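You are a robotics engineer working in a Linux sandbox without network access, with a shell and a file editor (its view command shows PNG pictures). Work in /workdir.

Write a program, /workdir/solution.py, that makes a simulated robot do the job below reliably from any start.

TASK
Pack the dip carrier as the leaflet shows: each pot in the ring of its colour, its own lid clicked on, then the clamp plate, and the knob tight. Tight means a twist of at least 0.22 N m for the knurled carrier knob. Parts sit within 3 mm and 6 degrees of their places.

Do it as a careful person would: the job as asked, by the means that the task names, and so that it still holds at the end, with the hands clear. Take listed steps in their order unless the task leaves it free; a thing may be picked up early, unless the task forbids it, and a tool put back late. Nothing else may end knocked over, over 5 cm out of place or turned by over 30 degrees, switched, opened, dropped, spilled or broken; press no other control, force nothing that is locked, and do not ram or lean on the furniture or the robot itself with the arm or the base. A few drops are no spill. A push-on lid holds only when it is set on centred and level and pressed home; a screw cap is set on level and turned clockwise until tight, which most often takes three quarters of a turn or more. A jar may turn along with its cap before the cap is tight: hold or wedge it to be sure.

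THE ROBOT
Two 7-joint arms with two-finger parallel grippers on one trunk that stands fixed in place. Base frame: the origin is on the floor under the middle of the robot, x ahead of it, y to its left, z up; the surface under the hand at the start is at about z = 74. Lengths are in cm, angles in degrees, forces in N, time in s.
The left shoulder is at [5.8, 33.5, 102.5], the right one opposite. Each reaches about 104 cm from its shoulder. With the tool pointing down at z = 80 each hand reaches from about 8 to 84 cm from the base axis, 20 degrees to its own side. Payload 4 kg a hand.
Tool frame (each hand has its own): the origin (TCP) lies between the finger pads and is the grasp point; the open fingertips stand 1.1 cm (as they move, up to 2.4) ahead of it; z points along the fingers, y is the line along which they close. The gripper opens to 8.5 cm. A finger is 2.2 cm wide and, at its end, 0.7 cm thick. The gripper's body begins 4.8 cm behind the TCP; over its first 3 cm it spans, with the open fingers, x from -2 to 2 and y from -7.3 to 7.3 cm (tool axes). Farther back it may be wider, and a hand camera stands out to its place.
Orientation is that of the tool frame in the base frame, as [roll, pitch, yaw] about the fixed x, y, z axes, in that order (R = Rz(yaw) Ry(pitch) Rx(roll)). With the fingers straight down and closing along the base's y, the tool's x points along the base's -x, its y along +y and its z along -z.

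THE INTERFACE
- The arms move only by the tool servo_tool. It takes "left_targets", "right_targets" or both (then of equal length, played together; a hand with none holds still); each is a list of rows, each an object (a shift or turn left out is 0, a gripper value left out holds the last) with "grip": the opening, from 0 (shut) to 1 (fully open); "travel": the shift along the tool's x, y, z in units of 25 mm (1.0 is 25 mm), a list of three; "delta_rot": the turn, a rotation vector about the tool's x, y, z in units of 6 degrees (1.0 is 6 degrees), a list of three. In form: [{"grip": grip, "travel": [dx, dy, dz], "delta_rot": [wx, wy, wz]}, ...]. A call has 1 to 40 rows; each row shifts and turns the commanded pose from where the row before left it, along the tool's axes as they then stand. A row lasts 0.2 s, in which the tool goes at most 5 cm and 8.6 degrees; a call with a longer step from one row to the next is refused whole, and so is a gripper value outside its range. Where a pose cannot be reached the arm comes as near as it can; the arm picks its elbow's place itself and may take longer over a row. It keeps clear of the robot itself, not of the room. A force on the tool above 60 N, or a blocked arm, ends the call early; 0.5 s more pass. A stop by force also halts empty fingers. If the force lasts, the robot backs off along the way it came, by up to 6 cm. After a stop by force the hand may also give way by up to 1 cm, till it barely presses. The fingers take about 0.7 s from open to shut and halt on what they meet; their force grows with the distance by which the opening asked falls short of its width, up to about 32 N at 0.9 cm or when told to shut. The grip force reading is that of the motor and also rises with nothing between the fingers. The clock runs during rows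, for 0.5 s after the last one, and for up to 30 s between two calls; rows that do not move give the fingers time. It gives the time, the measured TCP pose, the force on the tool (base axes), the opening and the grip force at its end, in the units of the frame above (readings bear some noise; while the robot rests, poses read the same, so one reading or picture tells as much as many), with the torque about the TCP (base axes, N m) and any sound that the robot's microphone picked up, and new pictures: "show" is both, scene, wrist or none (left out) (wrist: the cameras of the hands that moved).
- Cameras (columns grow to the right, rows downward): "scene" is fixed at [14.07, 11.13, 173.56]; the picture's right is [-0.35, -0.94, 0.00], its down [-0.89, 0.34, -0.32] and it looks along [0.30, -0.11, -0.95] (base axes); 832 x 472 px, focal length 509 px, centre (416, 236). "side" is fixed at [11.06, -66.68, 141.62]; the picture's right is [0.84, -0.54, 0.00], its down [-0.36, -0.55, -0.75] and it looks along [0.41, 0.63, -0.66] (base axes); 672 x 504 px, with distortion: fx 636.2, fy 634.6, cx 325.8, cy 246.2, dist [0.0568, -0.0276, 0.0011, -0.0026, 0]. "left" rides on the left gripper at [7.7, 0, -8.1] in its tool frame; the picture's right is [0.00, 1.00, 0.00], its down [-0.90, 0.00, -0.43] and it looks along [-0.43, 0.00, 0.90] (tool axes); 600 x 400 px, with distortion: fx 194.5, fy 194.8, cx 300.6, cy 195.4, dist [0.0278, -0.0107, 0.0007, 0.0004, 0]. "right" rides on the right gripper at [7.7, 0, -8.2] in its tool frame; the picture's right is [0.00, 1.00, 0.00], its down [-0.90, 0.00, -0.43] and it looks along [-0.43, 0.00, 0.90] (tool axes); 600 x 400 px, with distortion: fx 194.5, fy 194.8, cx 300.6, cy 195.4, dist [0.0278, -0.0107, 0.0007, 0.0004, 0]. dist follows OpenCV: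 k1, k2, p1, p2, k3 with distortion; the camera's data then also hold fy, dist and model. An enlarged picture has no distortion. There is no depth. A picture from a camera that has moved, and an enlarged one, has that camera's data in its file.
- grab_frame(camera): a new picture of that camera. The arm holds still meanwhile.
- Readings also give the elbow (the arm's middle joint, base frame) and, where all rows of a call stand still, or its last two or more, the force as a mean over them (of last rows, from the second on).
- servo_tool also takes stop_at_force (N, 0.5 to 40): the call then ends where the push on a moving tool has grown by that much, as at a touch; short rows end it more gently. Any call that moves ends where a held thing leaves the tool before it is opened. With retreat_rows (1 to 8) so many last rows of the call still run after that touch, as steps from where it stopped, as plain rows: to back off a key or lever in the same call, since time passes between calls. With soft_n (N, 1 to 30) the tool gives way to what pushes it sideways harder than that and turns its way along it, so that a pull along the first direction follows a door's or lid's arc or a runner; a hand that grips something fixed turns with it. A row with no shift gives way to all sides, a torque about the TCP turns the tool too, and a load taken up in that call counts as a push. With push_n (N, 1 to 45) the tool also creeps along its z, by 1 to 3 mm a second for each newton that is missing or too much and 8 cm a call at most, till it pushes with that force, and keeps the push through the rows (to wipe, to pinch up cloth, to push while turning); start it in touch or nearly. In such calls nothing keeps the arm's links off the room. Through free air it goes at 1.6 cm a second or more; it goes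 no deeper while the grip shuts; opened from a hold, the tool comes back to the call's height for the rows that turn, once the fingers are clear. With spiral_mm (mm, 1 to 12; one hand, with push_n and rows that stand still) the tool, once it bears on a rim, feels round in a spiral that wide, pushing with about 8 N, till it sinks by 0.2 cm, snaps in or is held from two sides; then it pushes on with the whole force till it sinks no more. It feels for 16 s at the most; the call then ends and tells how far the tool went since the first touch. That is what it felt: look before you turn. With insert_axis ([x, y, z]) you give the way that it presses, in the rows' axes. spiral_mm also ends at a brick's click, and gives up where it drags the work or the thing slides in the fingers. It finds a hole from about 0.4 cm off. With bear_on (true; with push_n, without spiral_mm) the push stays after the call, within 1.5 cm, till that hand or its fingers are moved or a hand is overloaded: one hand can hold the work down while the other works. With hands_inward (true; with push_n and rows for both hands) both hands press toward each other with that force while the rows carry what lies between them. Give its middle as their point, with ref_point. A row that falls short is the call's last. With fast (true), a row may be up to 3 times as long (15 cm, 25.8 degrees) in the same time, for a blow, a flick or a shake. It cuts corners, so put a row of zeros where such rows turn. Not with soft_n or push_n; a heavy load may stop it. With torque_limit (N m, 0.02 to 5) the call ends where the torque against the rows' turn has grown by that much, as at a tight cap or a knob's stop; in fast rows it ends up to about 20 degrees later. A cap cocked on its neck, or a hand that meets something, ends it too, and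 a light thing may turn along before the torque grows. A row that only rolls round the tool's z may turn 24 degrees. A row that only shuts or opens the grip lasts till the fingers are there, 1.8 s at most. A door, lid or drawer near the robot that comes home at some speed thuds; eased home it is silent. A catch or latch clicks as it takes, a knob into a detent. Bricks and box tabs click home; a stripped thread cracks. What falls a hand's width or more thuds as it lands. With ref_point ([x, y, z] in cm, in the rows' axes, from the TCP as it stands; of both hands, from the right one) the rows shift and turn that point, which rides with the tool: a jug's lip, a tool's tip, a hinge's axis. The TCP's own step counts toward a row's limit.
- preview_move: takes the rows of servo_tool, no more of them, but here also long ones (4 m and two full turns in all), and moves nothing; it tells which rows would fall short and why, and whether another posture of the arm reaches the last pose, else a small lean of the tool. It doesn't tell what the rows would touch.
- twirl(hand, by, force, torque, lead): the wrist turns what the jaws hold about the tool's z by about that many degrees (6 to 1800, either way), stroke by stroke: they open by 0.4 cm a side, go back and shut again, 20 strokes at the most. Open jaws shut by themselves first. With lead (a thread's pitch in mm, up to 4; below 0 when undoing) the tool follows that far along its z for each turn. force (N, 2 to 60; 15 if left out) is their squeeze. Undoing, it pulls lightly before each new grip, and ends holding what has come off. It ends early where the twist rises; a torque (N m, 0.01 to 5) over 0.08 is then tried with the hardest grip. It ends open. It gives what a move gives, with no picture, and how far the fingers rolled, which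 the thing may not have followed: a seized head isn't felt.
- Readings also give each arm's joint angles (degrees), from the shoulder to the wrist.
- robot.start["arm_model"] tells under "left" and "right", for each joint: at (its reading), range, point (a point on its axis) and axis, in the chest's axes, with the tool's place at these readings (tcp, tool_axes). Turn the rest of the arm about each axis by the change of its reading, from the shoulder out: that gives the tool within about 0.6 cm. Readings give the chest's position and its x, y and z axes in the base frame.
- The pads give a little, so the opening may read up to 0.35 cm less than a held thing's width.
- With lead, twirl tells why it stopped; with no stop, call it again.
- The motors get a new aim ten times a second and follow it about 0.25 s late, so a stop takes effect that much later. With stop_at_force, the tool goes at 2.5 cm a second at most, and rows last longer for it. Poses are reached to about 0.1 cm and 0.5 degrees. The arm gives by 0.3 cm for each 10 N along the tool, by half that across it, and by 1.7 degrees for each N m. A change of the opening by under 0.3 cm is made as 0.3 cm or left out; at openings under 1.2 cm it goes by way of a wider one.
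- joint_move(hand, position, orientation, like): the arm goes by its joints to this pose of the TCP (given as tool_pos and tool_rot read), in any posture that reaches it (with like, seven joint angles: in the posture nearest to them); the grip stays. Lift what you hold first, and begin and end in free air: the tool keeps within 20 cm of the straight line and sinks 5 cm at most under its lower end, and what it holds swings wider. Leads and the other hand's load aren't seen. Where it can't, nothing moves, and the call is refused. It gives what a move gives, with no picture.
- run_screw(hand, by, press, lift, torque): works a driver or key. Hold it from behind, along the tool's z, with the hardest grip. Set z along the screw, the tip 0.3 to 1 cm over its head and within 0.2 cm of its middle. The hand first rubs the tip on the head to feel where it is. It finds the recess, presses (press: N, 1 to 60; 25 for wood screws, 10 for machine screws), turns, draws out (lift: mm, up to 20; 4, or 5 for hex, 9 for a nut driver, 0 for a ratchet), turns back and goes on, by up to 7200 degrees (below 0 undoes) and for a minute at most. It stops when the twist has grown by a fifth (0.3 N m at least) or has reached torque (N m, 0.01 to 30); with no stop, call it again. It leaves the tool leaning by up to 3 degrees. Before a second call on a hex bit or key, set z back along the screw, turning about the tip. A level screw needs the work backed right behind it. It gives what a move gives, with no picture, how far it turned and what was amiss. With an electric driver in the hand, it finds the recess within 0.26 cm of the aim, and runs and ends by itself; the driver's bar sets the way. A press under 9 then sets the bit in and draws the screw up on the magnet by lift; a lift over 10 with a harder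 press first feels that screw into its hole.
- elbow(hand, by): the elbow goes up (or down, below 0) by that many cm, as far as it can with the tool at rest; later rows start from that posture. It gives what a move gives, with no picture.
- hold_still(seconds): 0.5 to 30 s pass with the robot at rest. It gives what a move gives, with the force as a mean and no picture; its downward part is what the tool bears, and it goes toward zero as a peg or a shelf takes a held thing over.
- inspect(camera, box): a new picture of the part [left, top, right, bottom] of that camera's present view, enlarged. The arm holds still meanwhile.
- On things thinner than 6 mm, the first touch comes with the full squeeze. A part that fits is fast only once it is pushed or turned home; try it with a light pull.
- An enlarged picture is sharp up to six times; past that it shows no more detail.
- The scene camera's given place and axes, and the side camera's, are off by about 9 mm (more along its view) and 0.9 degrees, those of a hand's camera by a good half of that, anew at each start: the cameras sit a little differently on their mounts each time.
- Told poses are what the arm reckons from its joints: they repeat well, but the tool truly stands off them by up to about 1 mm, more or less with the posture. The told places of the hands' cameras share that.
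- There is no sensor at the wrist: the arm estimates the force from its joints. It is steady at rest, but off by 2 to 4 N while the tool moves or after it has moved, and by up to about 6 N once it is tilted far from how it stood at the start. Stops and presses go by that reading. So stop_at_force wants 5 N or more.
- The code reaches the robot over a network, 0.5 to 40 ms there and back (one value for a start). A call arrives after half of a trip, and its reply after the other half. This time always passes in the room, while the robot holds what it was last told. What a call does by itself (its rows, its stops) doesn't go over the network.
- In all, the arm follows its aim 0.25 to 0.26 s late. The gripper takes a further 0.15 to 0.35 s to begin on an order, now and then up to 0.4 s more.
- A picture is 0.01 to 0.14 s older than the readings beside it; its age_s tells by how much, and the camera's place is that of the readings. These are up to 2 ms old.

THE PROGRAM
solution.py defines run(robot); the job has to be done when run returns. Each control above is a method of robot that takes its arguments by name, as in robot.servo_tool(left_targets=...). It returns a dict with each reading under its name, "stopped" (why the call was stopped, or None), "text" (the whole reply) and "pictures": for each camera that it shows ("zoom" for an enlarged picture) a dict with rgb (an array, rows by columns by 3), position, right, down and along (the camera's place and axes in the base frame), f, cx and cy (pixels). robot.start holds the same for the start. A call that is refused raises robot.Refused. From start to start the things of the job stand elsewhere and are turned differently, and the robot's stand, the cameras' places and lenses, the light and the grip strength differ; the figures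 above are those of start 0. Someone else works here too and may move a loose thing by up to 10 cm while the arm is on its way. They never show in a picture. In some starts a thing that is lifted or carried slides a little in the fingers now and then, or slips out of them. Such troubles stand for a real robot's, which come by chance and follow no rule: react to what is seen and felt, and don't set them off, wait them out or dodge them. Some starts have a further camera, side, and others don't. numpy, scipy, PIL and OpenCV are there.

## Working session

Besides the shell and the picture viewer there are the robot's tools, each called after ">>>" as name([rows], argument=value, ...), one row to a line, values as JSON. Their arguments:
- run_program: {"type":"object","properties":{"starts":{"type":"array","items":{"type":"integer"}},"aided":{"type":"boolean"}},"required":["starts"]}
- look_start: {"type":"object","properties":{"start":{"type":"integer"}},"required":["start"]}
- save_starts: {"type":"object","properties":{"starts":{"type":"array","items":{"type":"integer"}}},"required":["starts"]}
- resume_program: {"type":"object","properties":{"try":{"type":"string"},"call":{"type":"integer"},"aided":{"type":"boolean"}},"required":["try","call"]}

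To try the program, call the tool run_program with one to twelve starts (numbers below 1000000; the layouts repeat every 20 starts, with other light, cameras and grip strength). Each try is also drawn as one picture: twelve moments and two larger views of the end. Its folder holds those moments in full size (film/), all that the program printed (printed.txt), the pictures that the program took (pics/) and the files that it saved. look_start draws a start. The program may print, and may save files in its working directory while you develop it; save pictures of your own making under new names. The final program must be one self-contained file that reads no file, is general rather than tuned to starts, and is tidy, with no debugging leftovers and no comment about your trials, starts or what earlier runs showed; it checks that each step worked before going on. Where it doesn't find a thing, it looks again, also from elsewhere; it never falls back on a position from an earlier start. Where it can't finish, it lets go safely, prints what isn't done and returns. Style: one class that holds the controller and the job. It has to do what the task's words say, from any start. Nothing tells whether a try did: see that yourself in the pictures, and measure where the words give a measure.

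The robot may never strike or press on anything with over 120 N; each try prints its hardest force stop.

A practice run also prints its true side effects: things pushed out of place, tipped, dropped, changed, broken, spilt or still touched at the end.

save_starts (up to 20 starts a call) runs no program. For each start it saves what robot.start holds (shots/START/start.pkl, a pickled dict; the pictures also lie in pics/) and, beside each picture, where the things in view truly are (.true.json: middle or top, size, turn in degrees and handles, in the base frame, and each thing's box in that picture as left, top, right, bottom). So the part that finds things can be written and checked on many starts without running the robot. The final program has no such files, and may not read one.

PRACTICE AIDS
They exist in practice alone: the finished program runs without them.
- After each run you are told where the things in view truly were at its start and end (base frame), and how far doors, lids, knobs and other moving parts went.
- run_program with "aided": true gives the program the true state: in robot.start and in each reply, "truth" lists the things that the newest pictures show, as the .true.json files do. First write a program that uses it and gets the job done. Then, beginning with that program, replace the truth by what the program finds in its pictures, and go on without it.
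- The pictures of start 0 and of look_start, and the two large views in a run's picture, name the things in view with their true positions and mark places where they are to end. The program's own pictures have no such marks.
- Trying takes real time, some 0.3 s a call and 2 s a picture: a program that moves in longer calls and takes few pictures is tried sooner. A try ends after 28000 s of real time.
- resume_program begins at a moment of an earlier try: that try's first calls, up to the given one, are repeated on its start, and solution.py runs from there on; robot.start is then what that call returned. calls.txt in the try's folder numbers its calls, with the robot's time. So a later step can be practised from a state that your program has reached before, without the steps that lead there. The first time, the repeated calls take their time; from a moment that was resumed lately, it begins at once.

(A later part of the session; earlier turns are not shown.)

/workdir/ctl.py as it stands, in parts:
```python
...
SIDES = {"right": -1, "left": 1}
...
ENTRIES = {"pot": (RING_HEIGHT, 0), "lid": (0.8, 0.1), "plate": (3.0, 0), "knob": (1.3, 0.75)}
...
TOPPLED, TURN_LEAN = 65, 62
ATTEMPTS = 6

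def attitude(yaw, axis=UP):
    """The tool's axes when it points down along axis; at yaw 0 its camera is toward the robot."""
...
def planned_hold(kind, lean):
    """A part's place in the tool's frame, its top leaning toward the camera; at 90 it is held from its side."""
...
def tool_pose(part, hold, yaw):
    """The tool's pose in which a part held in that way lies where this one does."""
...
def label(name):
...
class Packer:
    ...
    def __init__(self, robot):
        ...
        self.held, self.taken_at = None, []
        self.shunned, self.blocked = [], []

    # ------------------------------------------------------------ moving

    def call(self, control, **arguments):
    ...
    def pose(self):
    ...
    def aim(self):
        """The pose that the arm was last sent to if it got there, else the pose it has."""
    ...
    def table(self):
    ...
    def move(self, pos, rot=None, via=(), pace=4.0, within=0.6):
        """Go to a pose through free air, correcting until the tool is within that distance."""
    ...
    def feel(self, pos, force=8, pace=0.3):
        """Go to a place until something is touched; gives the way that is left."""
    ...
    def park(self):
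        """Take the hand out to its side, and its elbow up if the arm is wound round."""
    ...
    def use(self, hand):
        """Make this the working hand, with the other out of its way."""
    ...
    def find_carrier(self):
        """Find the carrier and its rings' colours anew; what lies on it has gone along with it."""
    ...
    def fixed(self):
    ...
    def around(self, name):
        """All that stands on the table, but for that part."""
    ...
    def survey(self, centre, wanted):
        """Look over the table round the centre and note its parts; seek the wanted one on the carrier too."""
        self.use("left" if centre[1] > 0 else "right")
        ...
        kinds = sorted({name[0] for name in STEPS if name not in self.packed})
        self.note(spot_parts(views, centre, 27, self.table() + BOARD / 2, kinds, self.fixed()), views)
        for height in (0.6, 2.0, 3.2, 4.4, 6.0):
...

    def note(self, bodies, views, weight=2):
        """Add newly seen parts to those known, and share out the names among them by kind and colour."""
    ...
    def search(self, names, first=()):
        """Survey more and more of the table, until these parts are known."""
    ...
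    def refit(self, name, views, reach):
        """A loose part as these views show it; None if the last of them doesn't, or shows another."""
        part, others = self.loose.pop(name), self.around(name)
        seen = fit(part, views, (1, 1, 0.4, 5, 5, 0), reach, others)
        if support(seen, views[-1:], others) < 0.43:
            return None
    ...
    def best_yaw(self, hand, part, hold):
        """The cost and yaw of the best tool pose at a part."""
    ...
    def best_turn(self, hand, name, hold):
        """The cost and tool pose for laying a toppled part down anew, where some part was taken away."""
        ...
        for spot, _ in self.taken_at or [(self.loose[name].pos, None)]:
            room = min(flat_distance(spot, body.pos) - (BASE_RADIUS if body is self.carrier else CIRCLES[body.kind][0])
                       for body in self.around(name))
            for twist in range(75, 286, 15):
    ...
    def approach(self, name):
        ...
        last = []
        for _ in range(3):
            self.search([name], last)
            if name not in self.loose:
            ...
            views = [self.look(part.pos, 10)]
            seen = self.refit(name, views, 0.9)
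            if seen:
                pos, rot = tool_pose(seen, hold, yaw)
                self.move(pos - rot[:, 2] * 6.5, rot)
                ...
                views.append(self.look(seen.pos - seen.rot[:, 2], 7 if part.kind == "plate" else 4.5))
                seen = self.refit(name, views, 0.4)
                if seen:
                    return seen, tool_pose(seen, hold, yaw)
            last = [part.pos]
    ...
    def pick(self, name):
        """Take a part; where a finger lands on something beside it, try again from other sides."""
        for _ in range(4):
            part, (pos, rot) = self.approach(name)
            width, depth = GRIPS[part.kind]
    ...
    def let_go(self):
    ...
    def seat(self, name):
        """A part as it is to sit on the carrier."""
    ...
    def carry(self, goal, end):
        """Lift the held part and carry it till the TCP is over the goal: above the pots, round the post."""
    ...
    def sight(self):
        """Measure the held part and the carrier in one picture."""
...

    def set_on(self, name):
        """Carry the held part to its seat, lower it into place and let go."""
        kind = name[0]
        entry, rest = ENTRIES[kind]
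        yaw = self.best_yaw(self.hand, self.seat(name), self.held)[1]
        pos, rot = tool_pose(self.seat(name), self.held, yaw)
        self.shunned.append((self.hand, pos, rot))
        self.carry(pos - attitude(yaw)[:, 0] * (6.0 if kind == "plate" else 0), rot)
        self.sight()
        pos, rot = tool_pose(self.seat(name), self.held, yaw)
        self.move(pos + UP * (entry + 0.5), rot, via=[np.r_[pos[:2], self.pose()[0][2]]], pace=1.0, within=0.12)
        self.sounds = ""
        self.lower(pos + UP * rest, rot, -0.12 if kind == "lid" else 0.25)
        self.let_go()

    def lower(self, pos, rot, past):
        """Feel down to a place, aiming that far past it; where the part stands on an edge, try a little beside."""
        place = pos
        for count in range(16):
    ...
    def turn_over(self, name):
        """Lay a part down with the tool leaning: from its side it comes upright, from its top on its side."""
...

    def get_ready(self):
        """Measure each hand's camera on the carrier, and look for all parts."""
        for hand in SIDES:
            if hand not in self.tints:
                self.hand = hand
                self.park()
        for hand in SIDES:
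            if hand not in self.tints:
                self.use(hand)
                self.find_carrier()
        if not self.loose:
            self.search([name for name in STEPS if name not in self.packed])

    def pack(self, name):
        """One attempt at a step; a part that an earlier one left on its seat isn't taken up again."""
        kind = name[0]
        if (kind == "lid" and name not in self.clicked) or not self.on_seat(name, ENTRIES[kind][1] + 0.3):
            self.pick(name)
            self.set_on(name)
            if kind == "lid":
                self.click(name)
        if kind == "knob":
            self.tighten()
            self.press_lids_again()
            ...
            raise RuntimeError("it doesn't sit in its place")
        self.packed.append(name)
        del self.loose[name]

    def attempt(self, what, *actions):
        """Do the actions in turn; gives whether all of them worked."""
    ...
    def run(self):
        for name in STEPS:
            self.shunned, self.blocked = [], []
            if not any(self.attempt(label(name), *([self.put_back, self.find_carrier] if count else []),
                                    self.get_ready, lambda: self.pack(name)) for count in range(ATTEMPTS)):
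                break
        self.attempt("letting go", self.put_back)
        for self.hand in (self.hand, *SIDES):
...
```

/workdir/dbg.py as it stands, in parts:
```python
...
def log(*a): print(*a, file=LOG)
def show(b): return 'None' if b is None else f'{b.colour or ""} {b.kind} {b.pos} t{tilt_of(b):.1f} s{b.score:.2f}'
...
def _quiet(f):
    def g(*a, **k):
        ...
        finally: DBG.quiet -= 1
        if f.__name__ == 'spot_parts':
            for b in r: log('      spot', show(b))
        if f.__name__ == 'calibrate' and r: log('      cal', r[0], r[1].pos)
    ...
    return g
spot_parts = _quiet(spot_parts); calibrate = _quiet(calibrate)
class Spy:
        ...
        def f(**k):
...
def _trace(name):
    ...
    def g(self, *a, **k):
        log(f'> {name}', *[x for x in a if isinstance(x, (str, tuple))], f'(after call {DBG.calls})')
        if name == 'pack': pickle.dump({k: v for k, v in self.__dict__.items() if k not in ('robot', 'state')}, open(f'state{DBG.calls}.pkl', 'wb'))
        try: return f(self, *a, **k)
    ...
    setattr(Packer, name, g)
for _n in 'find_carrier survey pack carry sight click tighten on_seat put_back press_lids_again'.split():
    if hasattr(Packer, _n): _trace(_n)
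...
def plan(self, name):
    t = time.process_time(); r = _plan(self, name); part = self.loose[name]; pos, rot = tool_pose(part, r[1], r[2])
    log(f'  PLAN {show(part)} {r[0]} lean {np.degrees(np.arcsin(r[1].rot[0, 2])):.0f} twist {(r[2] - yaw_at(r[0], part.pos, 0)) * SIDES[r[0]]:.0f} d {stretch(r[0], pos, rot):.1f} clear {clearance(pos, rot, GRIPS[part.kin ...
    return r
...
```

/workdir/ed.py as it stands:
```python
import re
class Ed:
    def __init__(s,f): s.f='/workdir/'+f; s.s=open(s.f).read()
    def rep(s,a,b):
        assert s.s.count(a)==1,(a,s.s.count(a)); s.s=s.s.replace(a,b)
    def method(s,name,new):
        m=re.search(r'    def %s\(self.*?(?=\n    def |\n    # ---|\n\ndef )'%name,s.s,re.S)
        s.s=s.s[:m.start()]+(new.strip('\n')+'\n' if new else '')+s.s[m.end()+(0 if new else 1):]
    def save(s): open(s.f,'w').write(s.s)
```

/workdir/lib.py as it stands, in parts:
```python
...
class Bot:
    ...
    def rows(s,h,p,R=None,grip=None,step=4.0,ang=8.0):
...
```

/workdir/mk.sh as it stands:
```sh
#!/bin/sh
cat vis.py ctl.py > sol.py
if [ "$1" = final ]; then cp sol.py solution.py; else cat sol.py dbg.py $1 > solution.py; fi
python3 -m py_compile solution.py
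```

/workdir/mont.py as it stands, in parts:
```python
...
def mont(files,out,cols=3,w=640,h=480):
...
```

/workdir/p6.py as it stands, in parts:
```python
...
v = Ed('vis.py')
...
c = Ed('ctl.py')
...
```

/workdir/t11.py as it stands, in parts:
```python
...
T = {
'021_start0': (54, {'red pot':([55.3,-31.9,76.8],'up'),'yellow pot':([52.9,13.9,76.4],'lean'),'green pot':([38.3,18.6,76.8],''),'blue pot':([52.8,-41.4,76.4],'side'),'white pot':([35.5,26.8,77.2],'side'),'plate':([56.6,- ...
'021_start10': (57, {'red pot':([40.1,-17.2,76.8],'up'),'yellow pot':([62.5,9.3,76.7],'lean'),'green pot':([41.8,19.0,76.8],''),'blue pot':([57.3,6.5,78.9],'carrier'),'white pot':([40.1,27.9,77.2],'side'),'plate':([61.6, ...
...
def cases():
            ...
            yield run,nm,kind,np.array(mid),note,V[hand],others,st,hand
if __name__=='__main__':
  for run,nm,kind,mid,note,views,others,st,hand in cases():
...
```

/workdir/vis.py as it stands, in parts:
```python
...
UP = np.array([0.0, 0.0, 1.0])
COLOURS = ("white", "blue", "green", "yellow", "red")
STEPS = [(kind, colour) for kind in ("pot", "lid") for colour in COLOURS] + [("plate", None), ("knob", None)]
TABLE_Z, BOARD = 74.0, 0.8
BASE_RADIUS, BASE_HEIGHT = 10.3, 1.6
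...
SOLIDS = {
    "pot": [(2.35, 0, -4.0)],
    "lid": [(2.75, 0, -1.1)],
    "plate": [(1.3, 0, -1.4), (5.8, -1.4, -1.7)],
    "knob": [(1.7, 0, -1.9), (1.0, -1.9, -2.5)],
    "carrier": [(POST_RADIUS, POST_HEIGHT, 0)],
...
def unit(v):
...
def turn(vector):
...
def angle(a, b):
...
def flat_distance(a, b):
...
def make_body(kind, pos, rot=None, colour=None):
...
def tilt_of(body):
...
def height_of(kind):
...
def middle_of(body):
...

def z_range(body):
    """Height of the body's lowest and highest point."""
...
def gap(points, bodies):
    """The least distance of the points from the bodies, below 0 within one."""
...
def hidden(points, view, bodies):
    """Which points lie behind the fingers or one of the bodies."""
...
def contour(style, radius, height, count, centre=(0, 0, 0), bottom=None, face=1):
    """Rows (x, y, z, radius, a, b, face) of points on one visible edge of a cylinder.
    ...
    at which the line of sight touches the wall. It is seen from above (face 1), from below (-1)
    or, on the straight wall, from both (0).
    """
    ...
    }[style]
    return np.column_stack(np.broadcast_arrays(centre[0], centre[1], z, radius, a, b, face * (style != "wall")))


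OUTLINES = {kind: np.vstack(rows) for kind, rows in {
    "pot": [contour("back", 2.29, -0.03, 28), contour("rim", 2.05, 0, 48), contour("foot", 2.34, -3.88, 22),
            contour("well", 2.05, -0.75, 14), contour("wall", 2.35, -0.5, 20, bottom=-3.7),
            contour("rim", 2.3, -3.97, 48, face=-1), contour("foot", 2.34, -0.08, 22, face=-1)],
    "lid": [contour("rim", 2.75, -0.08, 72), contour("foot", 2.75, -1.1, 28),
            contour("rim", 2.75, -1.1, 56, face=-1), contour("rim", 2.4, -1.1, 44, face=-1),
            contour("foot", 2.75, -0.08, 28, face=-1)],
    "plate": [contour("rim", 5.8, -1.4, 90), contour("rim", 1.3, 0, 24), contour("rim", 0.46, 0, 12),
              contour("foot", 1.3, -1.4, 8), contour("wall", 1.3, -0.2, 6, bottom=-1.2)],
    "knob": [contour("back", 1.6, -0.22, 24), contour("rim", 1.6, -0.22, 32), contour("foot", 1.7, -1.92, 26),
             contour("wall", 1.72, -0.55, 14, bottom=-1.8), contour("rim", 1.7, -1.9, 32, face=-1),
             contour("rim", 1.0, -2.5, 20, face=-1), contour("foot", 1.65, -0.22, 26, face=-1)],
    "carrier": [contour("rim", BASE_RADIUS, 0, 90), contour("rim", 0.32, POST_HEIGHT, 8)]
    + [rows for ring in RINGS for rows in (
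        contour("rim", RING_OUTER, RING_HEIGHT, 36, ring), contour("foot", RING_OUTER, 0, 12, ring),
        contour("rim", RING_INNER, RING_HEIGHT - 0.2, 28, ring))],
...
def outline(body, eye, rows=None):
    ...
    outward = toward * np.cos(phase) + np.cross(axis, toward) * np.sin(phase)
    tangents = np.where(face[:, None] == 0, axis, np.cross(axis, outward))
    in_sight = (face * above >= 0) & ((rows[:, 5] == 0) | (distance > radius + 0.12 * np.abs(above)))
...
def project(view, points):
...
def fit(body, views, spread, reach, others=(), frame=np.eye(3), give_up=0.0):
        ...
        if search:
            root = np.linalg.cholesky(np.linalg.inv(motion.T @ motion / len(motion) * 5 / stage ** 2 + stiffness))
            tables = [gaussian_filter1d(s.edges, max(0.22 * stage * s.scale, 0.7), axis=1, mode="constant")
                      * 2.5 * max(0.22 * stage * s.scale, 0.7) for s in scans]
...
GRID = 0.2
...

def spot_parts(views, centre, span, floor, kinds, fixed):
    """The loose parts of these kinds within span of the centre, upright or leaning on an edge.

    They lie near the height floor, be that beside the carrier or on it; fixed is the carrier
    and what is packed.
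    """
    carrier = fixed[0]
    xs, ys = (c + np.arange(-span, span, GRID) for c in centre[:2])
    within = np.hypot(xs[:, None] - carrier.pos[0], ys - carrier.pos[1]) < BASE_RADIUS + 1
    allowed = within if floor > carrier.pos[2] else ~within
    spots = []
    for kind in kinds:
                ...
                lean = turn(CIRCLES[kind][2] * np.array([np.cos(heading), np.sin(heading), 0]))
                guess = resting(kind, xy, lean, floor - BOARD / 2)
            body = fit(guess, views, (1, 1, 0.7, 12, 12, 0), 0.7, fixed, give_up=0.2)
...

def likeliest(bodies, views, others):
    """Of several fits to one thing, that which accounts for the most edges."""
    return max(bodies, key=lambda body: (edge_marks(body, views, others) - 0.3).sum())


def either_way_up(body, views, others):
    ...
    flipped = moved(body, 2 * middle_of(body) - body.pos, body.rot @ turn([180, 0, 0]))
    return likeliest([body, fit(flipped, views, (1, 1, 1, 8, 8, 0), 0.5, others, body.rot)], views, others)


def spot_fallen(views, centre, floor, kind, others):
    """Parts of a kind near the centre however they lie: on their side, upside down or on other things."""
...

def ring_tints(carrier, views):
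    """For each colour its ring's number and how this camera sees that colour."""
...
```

```bash
cd /workdir; cat > t13.py <<'EOF'
from t11 import *
import cv2
from mont import mont
C=list(cases())
def draw(b,v,others=(),R=4.5):
    pts,_,keep=S.outline(b,v.eye); c=S.project(v,S.middle_of(b)); r=R*v.f/np.linalg.norm(S.middle_of(b)-v.eye)
    k=300/(2*r); M=np.array([[k,0,150-k*c[0]],[0,k,150-k*c[1]]])
    im=cv2.warpAffine((255*(v.rgb[...,::-1]/255)**.7).astype(np.uint8),M,(300,300),flags=cv2.INTER_CUBIC)
    keep&=~S.hidden(pts,v,others)
    for p in S.project(v,pts[keep]): cv2.circle(im,tuple(int(x) for x in (M@[*p,1])),1,(255,255,0),-1)
    return im
if __name__=='__main__':
  ims=[]
  for run,nm,kind,mid,note,views,others,st,hand in C:
    if note=='flip' and nm!='yellow lid' or (kind=='knob' and run=='021_start0') or note in('edge','steep'):
        best=None
        rots=[S.turn([180,0,0])] if note=='flip' else [S.turn(S.UP*h)@S.turn([l,0,0]) for h in range(0,360,30) for l in (60,90,120)]
        fs=[S.fit(S.make_body(kind,mid+r[:,2]*S.height_of(kind)/2,r),views,(.1,.1,.1,1,1,0) if note=='flip' else (.2,.2,.2,15,15,0),.5,others,r) for r in rots]
        b=S.likeliest(fs,views,others); print(run,nm,S.middle_of(b)-mid,'%.0f %.2f'%(S.tilt_of(b),b.score),[len(S.edge_marks(b,[v],others)) for v in views])
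        if note=='flip':
            O=S.OUTLINES['lid']
            for z in (-1.1,):
                out=[]
                for r in np.arange(2.1,2.9,.05):
                    S.OUTLINES['lid']=S.contour('rim',r,z,60,face=-1); out.append(int(100*S.support(b,views,others)))
                print('  r 2.1..',out)
            out=[]
            for z in np.arange(-.6,0,.05):
                S.OUTLINES['lid']=S.contour('well',2.35,z,30,face=-1); out.append(int(100*S.support(b,views,others)))
            print('  well -.6..',out)
            S.OUTLINES['lid']=O
        if note!='flip' or len(ims)<8: ims+=[draw(b,v,others) for v in views]
  mont(ims,'v/s.png',8,240,240)
EOF
python3 t13.py
```

```text
021_start0 red lid [0.1 0.1 0.1] 179 0.54 [128, 128, 128, 128]
  r 2.1.. [38, 34, 29, 30, 39, 53, 69, 76, 68, 53, 38, 28, 28, 29, 32, 30]
  well -.6.. [33, 40, 48, 54, 58, 59, 59, 56, 51, 45, 39, 34]
021_start0 green lid [ 0.1  0.1 -0.1] 57 0.61 [45, 100, 100, 0]
021_start0 white lid [0. 0. 0.] 179 0.74 [100, 128, 128, 100]
  r 2.1.. [35, 26, 21, 25, 38, 55, 67, 63, 46, 28, 24, 42, 71, 92, 90, 65]
  well -.6.. [24, 28, 32, 37, 42, 45, 46, 46, 44, 43, 41, 39]
021_start0 knob [ 0.1 -0.4 -0.1] 89 0.62 [96, 96, 96, 96]
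021_start10 red lid [0. 0. 0.] 178 0.56 [128, 128, 128, 128]
  r 2.1.. [18, 17, 20, 27, 41, 53, 63, 67, 62, 51, 42, 38, 41, 44, 42, 35]
  well -.6.. [39, 45, 51, 53, 48, 44, 38, 32, 26, 20, 16, 14]
021_start10 yellow lid [0.  0.  0.1] 89 0.62 [100, 128, 100, 55]
021_start10 white lid [0.  0.1 0. ] 179 0.73 [100, 123, 128, 88]
  r 2.1.. [36, 30, 23, 28, 39, 56, 65, 61, 46, 30, 27, 45, 70, 86, 80, 60]
  well -.6.. [32, 36, 40, 44, 47, 50, 50, 50, 48, 46, 42, 36]
021_start12 red lid [0.1 0.1 0. ] 179 0.61 [100, 128, 128, 92]
  r 2.1.. [24, 23, 21, 28, 40, 52, 68, 70, 62, 46, 31, 31, 39, 47, 45, 34]
  well -.6.. [27, 33, 38, 43, 47, 45, 45, 42, 38, 36, 31, 28]
```

View /workdir/v/s.png

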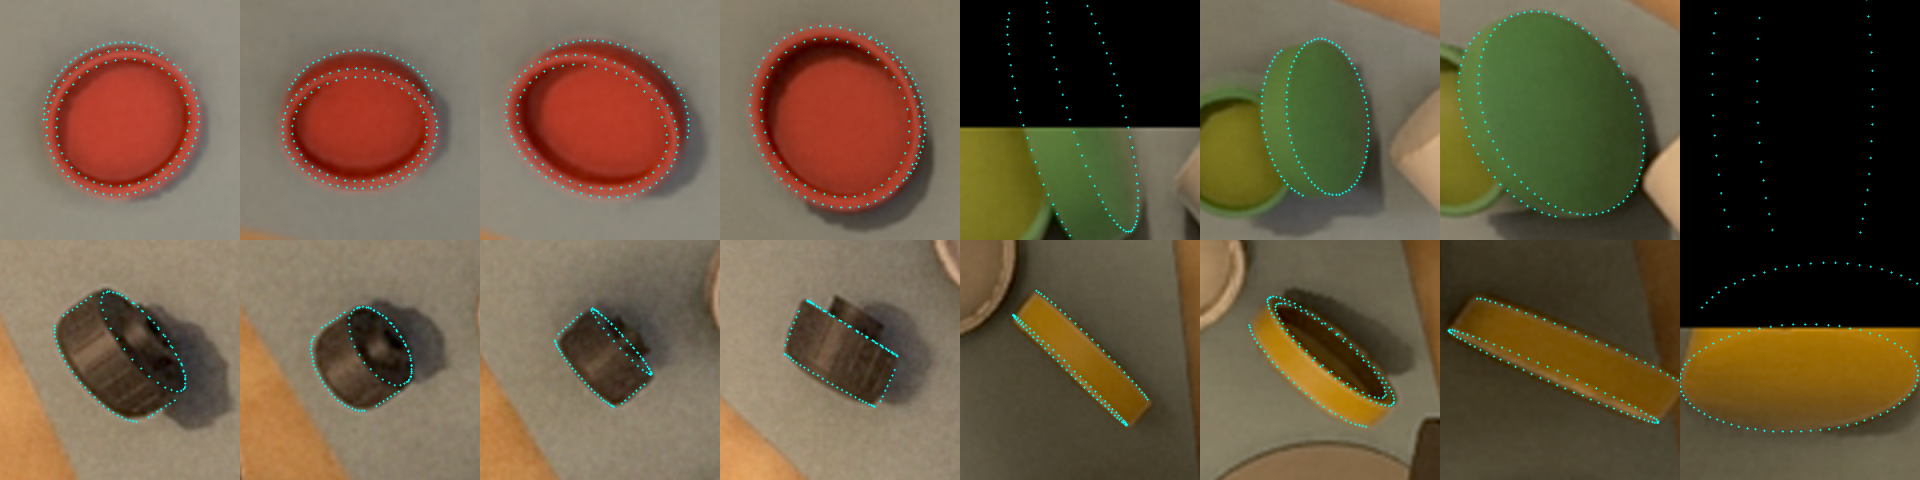

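```bash
cd /workdir; cat > p7.py <<'EOF'
from ed import Ed
v = Ed('vis.py')
v.rep('''    or, on the straight wall, from both (0).''', '''    or from both (0).''')
v.rep('''face * (style != "wall")))''', '''face))''')
v.rep('''np.where(face[:, None] == 0, axis''', '''np.where(np.abs(rows[:, 5:6]) == 1, axis''')
i, j = v.s.index('OUTLINES = {'), v.s.index('    "carrier": [contour("rim", BASE_RADIUS')
v.s = v.s[:i] + '''OUTLINES = {kind: np.vstack(rows) for kind, rows in {
    "pot": [contour("back", 2.29, -0.03, 28), contour("rim", 2.05, 0, 48), contour("foot", 2.34, -3.88, 22),
            contour("well", 2.05, -0.75, 14), contour("wall", 2.35, -0.5, 20, bottom=-3.7, face=0),
            contour("rim", 2.3, -3.97, 48, face=-1), contour("foot", 2.34, -0.08, 22, face=-1)],
    "lid": [contour("rim", 2.75, -0.08, 72), contour("foot", 2.75, -1.1, 28),
            contour("rim", 2.75, -1.1, 72, face=-1), contour("foot", 2.75, -0.08, 28, face=-1),
            contour("rim", 2.42, -1.1, 48, face=-1)],
    "plate": [contour("rim", 5.8, -1.4, 90), contour("rim", 1.3, 0, 24), contour("rim", 0.46, 0, 12),
              contour("foot", 1.3, -1.4, 8), contour("wall", 1.3, -0.2, 6, bottom=-1.2)],
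    "knob": [contour("back", 1.6, -0.22, 24), contour("rim", 1.6, -0.22, 32), contour("foot", 1.7, -1.92, 26),
             contour("wall", 1.72, -0.55, 14, bottom=-1.8, face=0),
             contour("back", 1.7, -1.9, 24, face=-1), contour("rim", 1.7, -1.9, 32, face=-1),
             contour("foot", 1.65, -0.22, 26, face=-1), contour("rim", 1.0, -2.5, 24, face=-1),
             contour("wall", 1.0, -2.0, 10, bottom=-2.45, face=-1)],
''' + v.s[j:]
v.rep('''            root = np.linalg.cholesky(np.linalg.inv(motion.T @ motion / len(motion) * 5 / stage ** 2 + stiffness))
''', '''            values, vectors = np.linalg.eigh(motion.T @ motion / len(motion) * 5 / stage ** 2 + stiffness)
            root = vectors / np.sqrt(values.clip(1e-4))
''')
v.rep('''def likeliest(bodies, views, others):
    """Of several fits to one thing, that which accounts for the most edges."""
    return max(bodies, key=lambda body: (edge_marks(body, views, others) - 0.3).sum())
''', '''def evidence(body, views, others):
    """How many more edges the pictures show on the body's outline than chance would."""
    return (edge_marks(body, views, others) - 0.3).sum()
''')
v.rep('''    return likeliest([body, fit(flipped, views, (1, 1, 1, 8, 8, 0), 0.5, others, body.rot)], views, others)
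''', '''    flipped = fit(flipped, views, (1, 1, 1, 8, 8, 0), 0.5, others, body.rot)
    return max(body, flipped, key=lambda b: evidence(b, views, others))
''')
i, j = v.s.index('def spot_fallen('), v.s.index('def ring_tints(')
v.s = v.s[:i] + '''def spot_fallen(views, centre, table, kind, others):
    """Parts of a kind near the centre, the plainest first: on their side, upside down or on other things."""
    xs, ys = (c + np.arange(-18, 18, GRID) for c in centre[:2])
    zs = table + np.arange(1, 9)
    votes = np.array([sum(circle_map(v, xs, ys, z, CIRCLES[kind][0], 0.45).clip(0) for v in views) for z in zs])
    peaks = np.argwhere((votes == maximum_filter(votes, (7, 13, 13))) & (votes > 0.05))
    spots = [np.array([xs[i], ys[j], zs[k] - height_of(kind) / 4])
             for k, i, j in sorted(peaks, key=lambda p: -votes[tuple(p)])]
    spots = [np.r_[centre[:2], table + 3]] + [spot for spot in spots if gap(spot[None], others) > -0.3][:18]
    turns = [turn(UP * heading) @ turn([lean, 0, 0])
             for lean, step in [(0, 360), (45, 60), (90, 30), (135, 60), (180, 360)] for heading in range(0, 360, step)]

    def may_rest(body):
        height = z_range(body)[0] - table
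        propped = any(flat_distance(body.pos, other.pos) < footprint(other) + 2 for other in others)
        return -0.5 < height and (propped or height < BOARD + 0.8) and gap(middle_of(body)[None], others) > 0

    fits = [fit(make_body(kind, spot + rot[:, 2] * height_of(kind) / 2, rot), views, (1, 1, 1, 20, 20, 0),
                0.9, others, rot, give_up=0.2) for spot in spots for rot in turns]
    fits = [either_way_up(body, views, others) for body in fits if body.score > 0.45 and may_rest(body)]
    fits = [(evidence(body, views, others), body) for body in fits]
    return [body for amount, body in sorted(fits, key=lambda pair: -pair[0]) if amount > 35]


''' + v.s[j:]
v.rep('''def z_range(body):''', '''def footprint(body):
    return BASE_RADIUS if body.kind == "carrier" else max(radius for radius, _, _ in SOLIDS[body.kind])


def z_range(body):''')
v.rep('''    """The loose parts of these kinds within span of the centre, upright or leaning on an edge.

    They lie near the height floor, be that beside the carrier or on it; fixed is the carrier
    and what is packed.
    """
    carrier = fixed[0]
    xs, ys = (c + np.arange(-span, span, GRID) for c in centre[:2])
    within = np.hypot(xs[:, None] - carrier.pos[0], ys - carrier.pos[1]) < BASE_RADIUS + 1
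    allowed = within if floor > carrier.pos[2] else ~within
''', '''    """The loose parts of these kinds about the centre, upright or leaning on a board's edge.

    fixed is the carrier and what is packed.
    """
    carrier, floor = fixed[0], table + BOARD / 2
    xs, ys = (c + np.arange(-27, 27, GRID) for c in centre[:2])
    allowed = np.hypot(xs[:, None] - carrier.pos[0], ys - carrier.pos[1]) > BASE_RADIUS + 1
''')
v.rep("def spot_parts(views, centre, span, floor, kinds, fixed):", "def spot_parts(views, centre, table, kinds, fixed):")
v.rep("resting(kind, xy, lean, floor - BOARD / 2)", "resting(kind, xy, lean, table)")
v.save()

c = Ed('ctl.py')
c.rep("ATTEMPTS = 6", "ATTEMPTS = 8")
c.rep('''        self.shunned, self.blocked = [], []

    # ---''', '''        self.shunned, self.blocked = [], []
        self.setbacks = dict.fromkeys(STEPS, 0)

    # ---''')
c.rep('''"""Look over the table round the centre and note its parts; seek the wanted one on the carrier too."""''',
      '''"""Look over the table round the centre and note its parts; after a setback the wanted one may lie anyhow."""''')
i, j = c.s.index('        self.note(spot_parts(views, centre, 27'), c.s.index('    def note(')
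c.s = c.s[:i] + '''        self.note(spot_parts(views, centre, self.table(), kinds, self.fixed()), views)
        if self.setbacks[wanted] and not (wanted in self.loose and self.loose[wanted].score > 0.6):
            others = self.around(wanted)
            fallen = (body for body in spot_fallen(views, centre, self.table(), wanted[0], others)
                      if colour_misses(body, views, self.tints[self.hand], others).get(wanted[1], 1) < 0.15)
            if body := next(fallen, None):
                body.colour, body.misses = wanted[1], {wanted[1]: 0.0}
                self.loose[wanted] = body

''' + c.s[j:]
c.rep('''        seen = fit(part, views, (1, 1, 0.4, 5, 5, 0), reach, others)
        if support''', '''        seen = fit(part, views, (1, 1, 0.4, 5, 5, 0), reach, others, np.eye(3) if tilt_of(part) < 45 else part.rot)
        if self.setbacks[name]:
            seen = either_way_up(seen, views, others)
        if support''')
c.rep("(BASE_RADIUS if body is self.carrier else CIRCLES[body.kind][0])\n                       for body", "footprint(body) for body")
c.rep('''        for _ in range(3):
            self.search([name], last)''', '''        for _ in range(4):
            self.search([name], last)''')
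c.rep('''            seen = self.refit(name, views, 0.9)
            if seen:
''', '''            seen = self.refit(name, views, 0.9)
            if seen and angle(seen.rot[:, 2], part.rot[:, 2]) < 20:
''')
c.rep('''                seen = self.refit(name, views, 0.4)
                if seen:
''', '''                seen = self.refit(name, views, 0.4)
                if seen and angle(seen.rot[:, 2], part.rot[:, 2]) < 25:
''')
c.method('set_on', '''    def set_on(self, name):
        """Carry the held part to its seat, lower it into place and let go; if it sticks, measure it anew."""
        kind = name[0]
        entry, rest = ENTRIES[kind]
        yaw = self.best_yaw(self.hand, self.seat(name), self.held)[1]
        pos, rot = tool_pose(self.seat(name), self.held, yaw)
        self.shunned.append((self.hand, pos, rot))
        for tries in (4, 16):
            self.carry(pos - attitude(yaw)[:, 0] * (6.0 if kind == "plate" else 0), rot)
            self.sight()
            pos, rot = tool_pose(self.seat(name), self.held, yaw)
            self.move(pos + UP * (entry + 0.5), rot, via=[np.r_[pos[:2], self.pose()[0][2]]], pace=1.0, within=0.12)
            self.sounds = ""
            if self.lower(pos + UP * rest, rot, -0.12 if kind == "lid" else 0.25, tries):
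                self.let_go()
                return
        raise RuntimeError("it didn't go into its place")
''')
c.method('lower', '''    def lower(self, pos, rot, past, tries):
        """Feel down to a place, aiming that far past it; where the part stands on an edge, try a little beside."""
        place = pos
        for count in range(tries):
            if self.feel(place - UP * past, force=7, pace=0.15) - past < 0.3:
                return True
            place = pos + turn(UP * 137.5 * count) @ [0.055 * np.sqrt(count), 0, 0]
            self.move(np.r_[place[:2], self.pose()[0][2] + 0.4], rot, within=0.07)
        return False
''')
c.method('get_ready', '''    def get_ready(self):
        """Measure each hand's camera on the carrier, and look for all parts."""
        for self.hand in SIDES:
            self.park()
        for hand in SIDES:
            if hand not in self.tints:
                self.use(hand)
                self.find_carrier()
        self.search(STEPS)

    def next_part(self):
        """The nearest part of the leaflet's present step; one that keeps failing waits till there is more room."""
        def burden(name):
            distance = flat_distance(self.loose[name].pos, self.carrier.pos) if name in self.loose else 100
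            return distance + 15 * max(self.setbacks[name] - 1, 0) * (distance > BASE_RADIUS)

        left = [name for name in STEPS if name not in self.packed]
        return min((name for name in left if name[0] == left[0][0] and self.setbacks[name] < ATTEMPTS),
                   key=burden, default=None)
''')
c.rep('''            self.pick(name)
            self.set_on(name)
''', '''            self.pick(name)
            if angle(self.held.rot[:, 2], -UP) > 45:
                self.turn_over(name)
                raise RuntimeError("it had toppled and was turned")
            self.set_on(name)
''')
c.rep('''        self.packed.append(name)
        del self.loose[name]
''', '''        self.packed.append(name)
        del self.loose[name]
        self.shunned, self.blocked = [], []
''')
c.rep('''        for name in STEPS:
            self.shunned, self.blocked = [], []
            if not any(self.attempt(label(name), *([self.put_back, self.find_carrier] if count else []),
                                    self.get_ready, lambda: self.pack(name)) for count in range(ATTEMPTS)):
                break
''', '''        ready = worked = any(self.attempt("looking", self.get_ready) for _ in range(ATTEMPTS))
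        while ready and (name := self.next_part()):
            recovery = [] if worked else [self.put_back, self.find_carrier]
            worked = self.attempt(label(name), *recovery, lambda: self.pack(name))
            self.setbacks[name] += not worked
''')
c.save()
d = Ed('dbg.py')
d.rep("if f.__name__ == 'spot_parts':\n            for b in r:", "if f.__name__ in ('spot_parts', 'spot_fallen'):\n            for b in r[:12 if f.__name__ == 'spot_parts' else 0] + [b for i, b in enumerate(r) if f.__name__ == 'spot_fallen' and all(np.linalg.norm(middle_of(b) - middle_of(o)) > 1 for o in r[:i])]:")
d.rep("log('      spot', show(b))", "log('      ' + f.__name__, show(b))")
d.rep("spot_parts = _quiet(spot_parts);", "spot_parts = _quiet(spot_parts); spot_fallen = _quiet(spot_fallen);")
d.rep("put_back press_lids_again", "put_back turn_over press_lids_again")
d.rep("lean {np.degrees(np.arcsin(r[1].rot[0, 2])):.0f}", "lean {np.degrees(np.arctan2(r[1].rot[0, 2], -r[1].rot[2, 2])):.0f}")
d.save()
EOF
python3 p7.py; ./mk.sh; cat > t12.py <<'EOF'
from t11 import *
from multiprocessing import Pool
import cv2; cv2.setNumThreads(1)
C=[c for c in cases() if c[4] not in ('up',) and (len(sys.argv)<2 or c[2] in sys.argv[1:])]
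def one(i):
    run,nm,kind,mid,note,views,others,st,hand=C[i]
    t=time.time(); parts=S.spot_fallen(views,mid+[4,-5,0],74.0,kind,others); t=time.time()-t
    s=f'{run[4:]} {nm:11} {note:8} {t:.0f}s'
    want=nm.split()[0] if ' ' in nm else None
    parts=[b for b in parts if S.colour_misses(b,views,st['tints'][hand],others).get(want,1)<.15]
    parts=[b for i,b in enumerate(parts) if all(np.linalg.norm(S.middle_of(b)-S.middle_of(o))>1 or S.angle(b.rot[:,2],o.rot[:,2])>30 for o in parts[:i])]
    for b in parts[:2]:
        d=S.middle_of(b)-mid; hit=np.linalg.norm(d)<1
        s+=f" | {'**' if hit else '  '} {d if hit else S.middle_of(b)} t{S.tilt_of(b):.0f} s{b.score:.2f} e{S.evidence(b,views,others):.0f}"
    return s
with Pool(2) as p:
    for s in p.imap(one,range(len(C))): print(s,flush=True)
EOF
OMP_NUM_THREADS=1 timeout 570 python3 t12.py
```

```text
start0 yellow pot  lean     21s | ** [ 0.1 -0.  -0.1] t13 s0.66 e164
start0 blue pot    side     18s | ** [ 0.1  0.  -0.1] t91 s0.63 e110
start0 white pot   side     23s | ** [ 0.1  0.1 -0.1] t90 s0.66 e111
start0 red lid     flip     23s | ** [ 0.4  0.1 -0.5] t167 s0.53 e135
start0 yellow lid  flip     21s | ** [-0.   0.1 -0.1] t176 s0.65 e208
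start0 green lid   steep    25s |    [55.   7.1 76.1] t2 s0.56 e74 |    [55.   7.2 76.1] t178 s0.48 e74
start0 white lid   flip     21s | ** [0. 0. 0.] t179 s0.76 e257 | ** [0.  0.  0.2] t1 s0.81 e188
start0 knob        side     22s | ** [ 0.1 -0.4 -0.1] t89 s0.62 e123 |    [ 51.8 -41.3  75.7] t103 s0.46 e60
start10 yellow pot  lean     20s | ** [ 0.   0.1 -0. ] t23 s0.66 e92
start10 blue pot    carrier  19s | ** [ 0.   0.1 -0.1] t1 s0.67 e88 | ** [ 0.1  0.  -0.2] t176 s0.66 e59
start10 white pot   side     21s | ** [ 0.   0.1 -0.2] t89 s0.70 e160 |    [51.   8.1 76.9] t152 s0.50 e46
start10 red lid     flip     22s | ** [ 0.1  0.  -0. ] t177 s0.57 e158
start10 yellow lid  edge     19s |    [ 45.9 -19.9  75.3] t179 s0.74 e223 |    [50.6 -5.7 75.7] t13 s0.61 e74
start10 green lid   onlid    24s | ** [ 0.   0.1 -0.1] t14 s0.82 e193 | ** [-0.   0.1 -0.3] t161 s0.50 e117
start10 white lid   flip     18s | ** [0.  0.1 0. ] t179 s0.74 e223
start10 knob        side     17s | ** [ 0.  0. -0.] t90 s0.54 e67 |    [ 30.7 -15.4  77.4] t93 s0.57 e38
start12 red pot     onlid    19s | ** [ 0.   0.1 -0.1] t0 s0.62 e133
start12 yellow pot  side     21s | ** [ 0.   0.1 -0.1] t90 s0.64 e107
start12 blue pot    lean     20s | ** [ 0.1  0.1 -0.1] t16 s0.68 e118
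start12 white pot   side     22s | ** [ 0.1  0.2 -0.1] t88 s0.69 e106 | ** [ 0.1  0.2 -0.1] t90 s0.64 e102
start12 red lid     flip     23s | ** [ 0.1  0.1 -0. ] t179 s0.61 e163 |    [50.9 16.4 74.4] t4 s0.58 e100
start12 green lid   ?        21s |    [33.7  5.4 74. ] t11 s0.63 e45
start12 white lid   carrier  23s | ** [0.  0.1 0. ] t1 s0.92 e123 |    [39.3  2.8 74.8] t11 s0.59 e37
start12 knob        side     20s | ** [ 0.1  0.1 -0.1] t91 s0.58 e117 |    [ 43.6 -22.1  79.8] t35 s0.49 e64
```

```bash
cd /workdir; cat > sc2.py <<'EOF'

def MAIN(p):
    rnd = np.random.default_rng(int(abs(p.state['left_tool_pos'][0]) * 100) + SEED)
    pots, lids = rnd.permutation(COLOURS), rnd.permutation(COLOURS)
    todo = {('pot', pots[0]): 'side', ('lid', lids[0]): 'flip', ('knob', None): rnd.choice(['side', 'flip', 'drop']), ('lid', lids[1]): 'drop', ('pot', pots[1]): 'drop'}
    plan0, set0 = p.plan, p.set_on
    def plan(name):
        if todo.get(name) in ('side', 'flip'):
            part = p.loose[name]; hand = 'left' if part.pos[1] > 0 else 'right'
            hold = planned_hold(part.kind, -28)
            return hand, hold, p.best_yaw(hand, part, hold)[1]
        return plan0(name)
    def set_on(name):
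        mode = todo.pop(name, None)
        if not mode: return set0(name)
        log('> UPSET', name, mode)
        if mode == 'side':
            p.turn_over(name)
        elif mode == 'flip':
            pos, rot = p.best_turn(p.hand, name, p.held)[1:]
            p.carry(pos, rot)
            p.move(p.aim()[0], p.aim()[1] @ turn([0, 18, 0]))
            p.let_go()
        else:
            here = p.pose()[0]; way = unit((here - p.carrier.pos) * [1, 1, 0])
            goal = p.carrier.pos + way * rnd.uniform(5, 11)
            p.carry(goal, p.pose()[1])
            p.let_go()
        raise RuntimeError('(test: ' + mode + ')')
    p.plan, p.set_on = plan, set_on
    p.run()
SEED = 0
EOF
sed -i "s/if k not in ('robot', 'state')}, open(f'state/if k not in ('robot', 'state', 'plan', 'set_on')}, open(f'state/" dbg.py; ./mk.sh sc2.py
```

```text
(no output)
```

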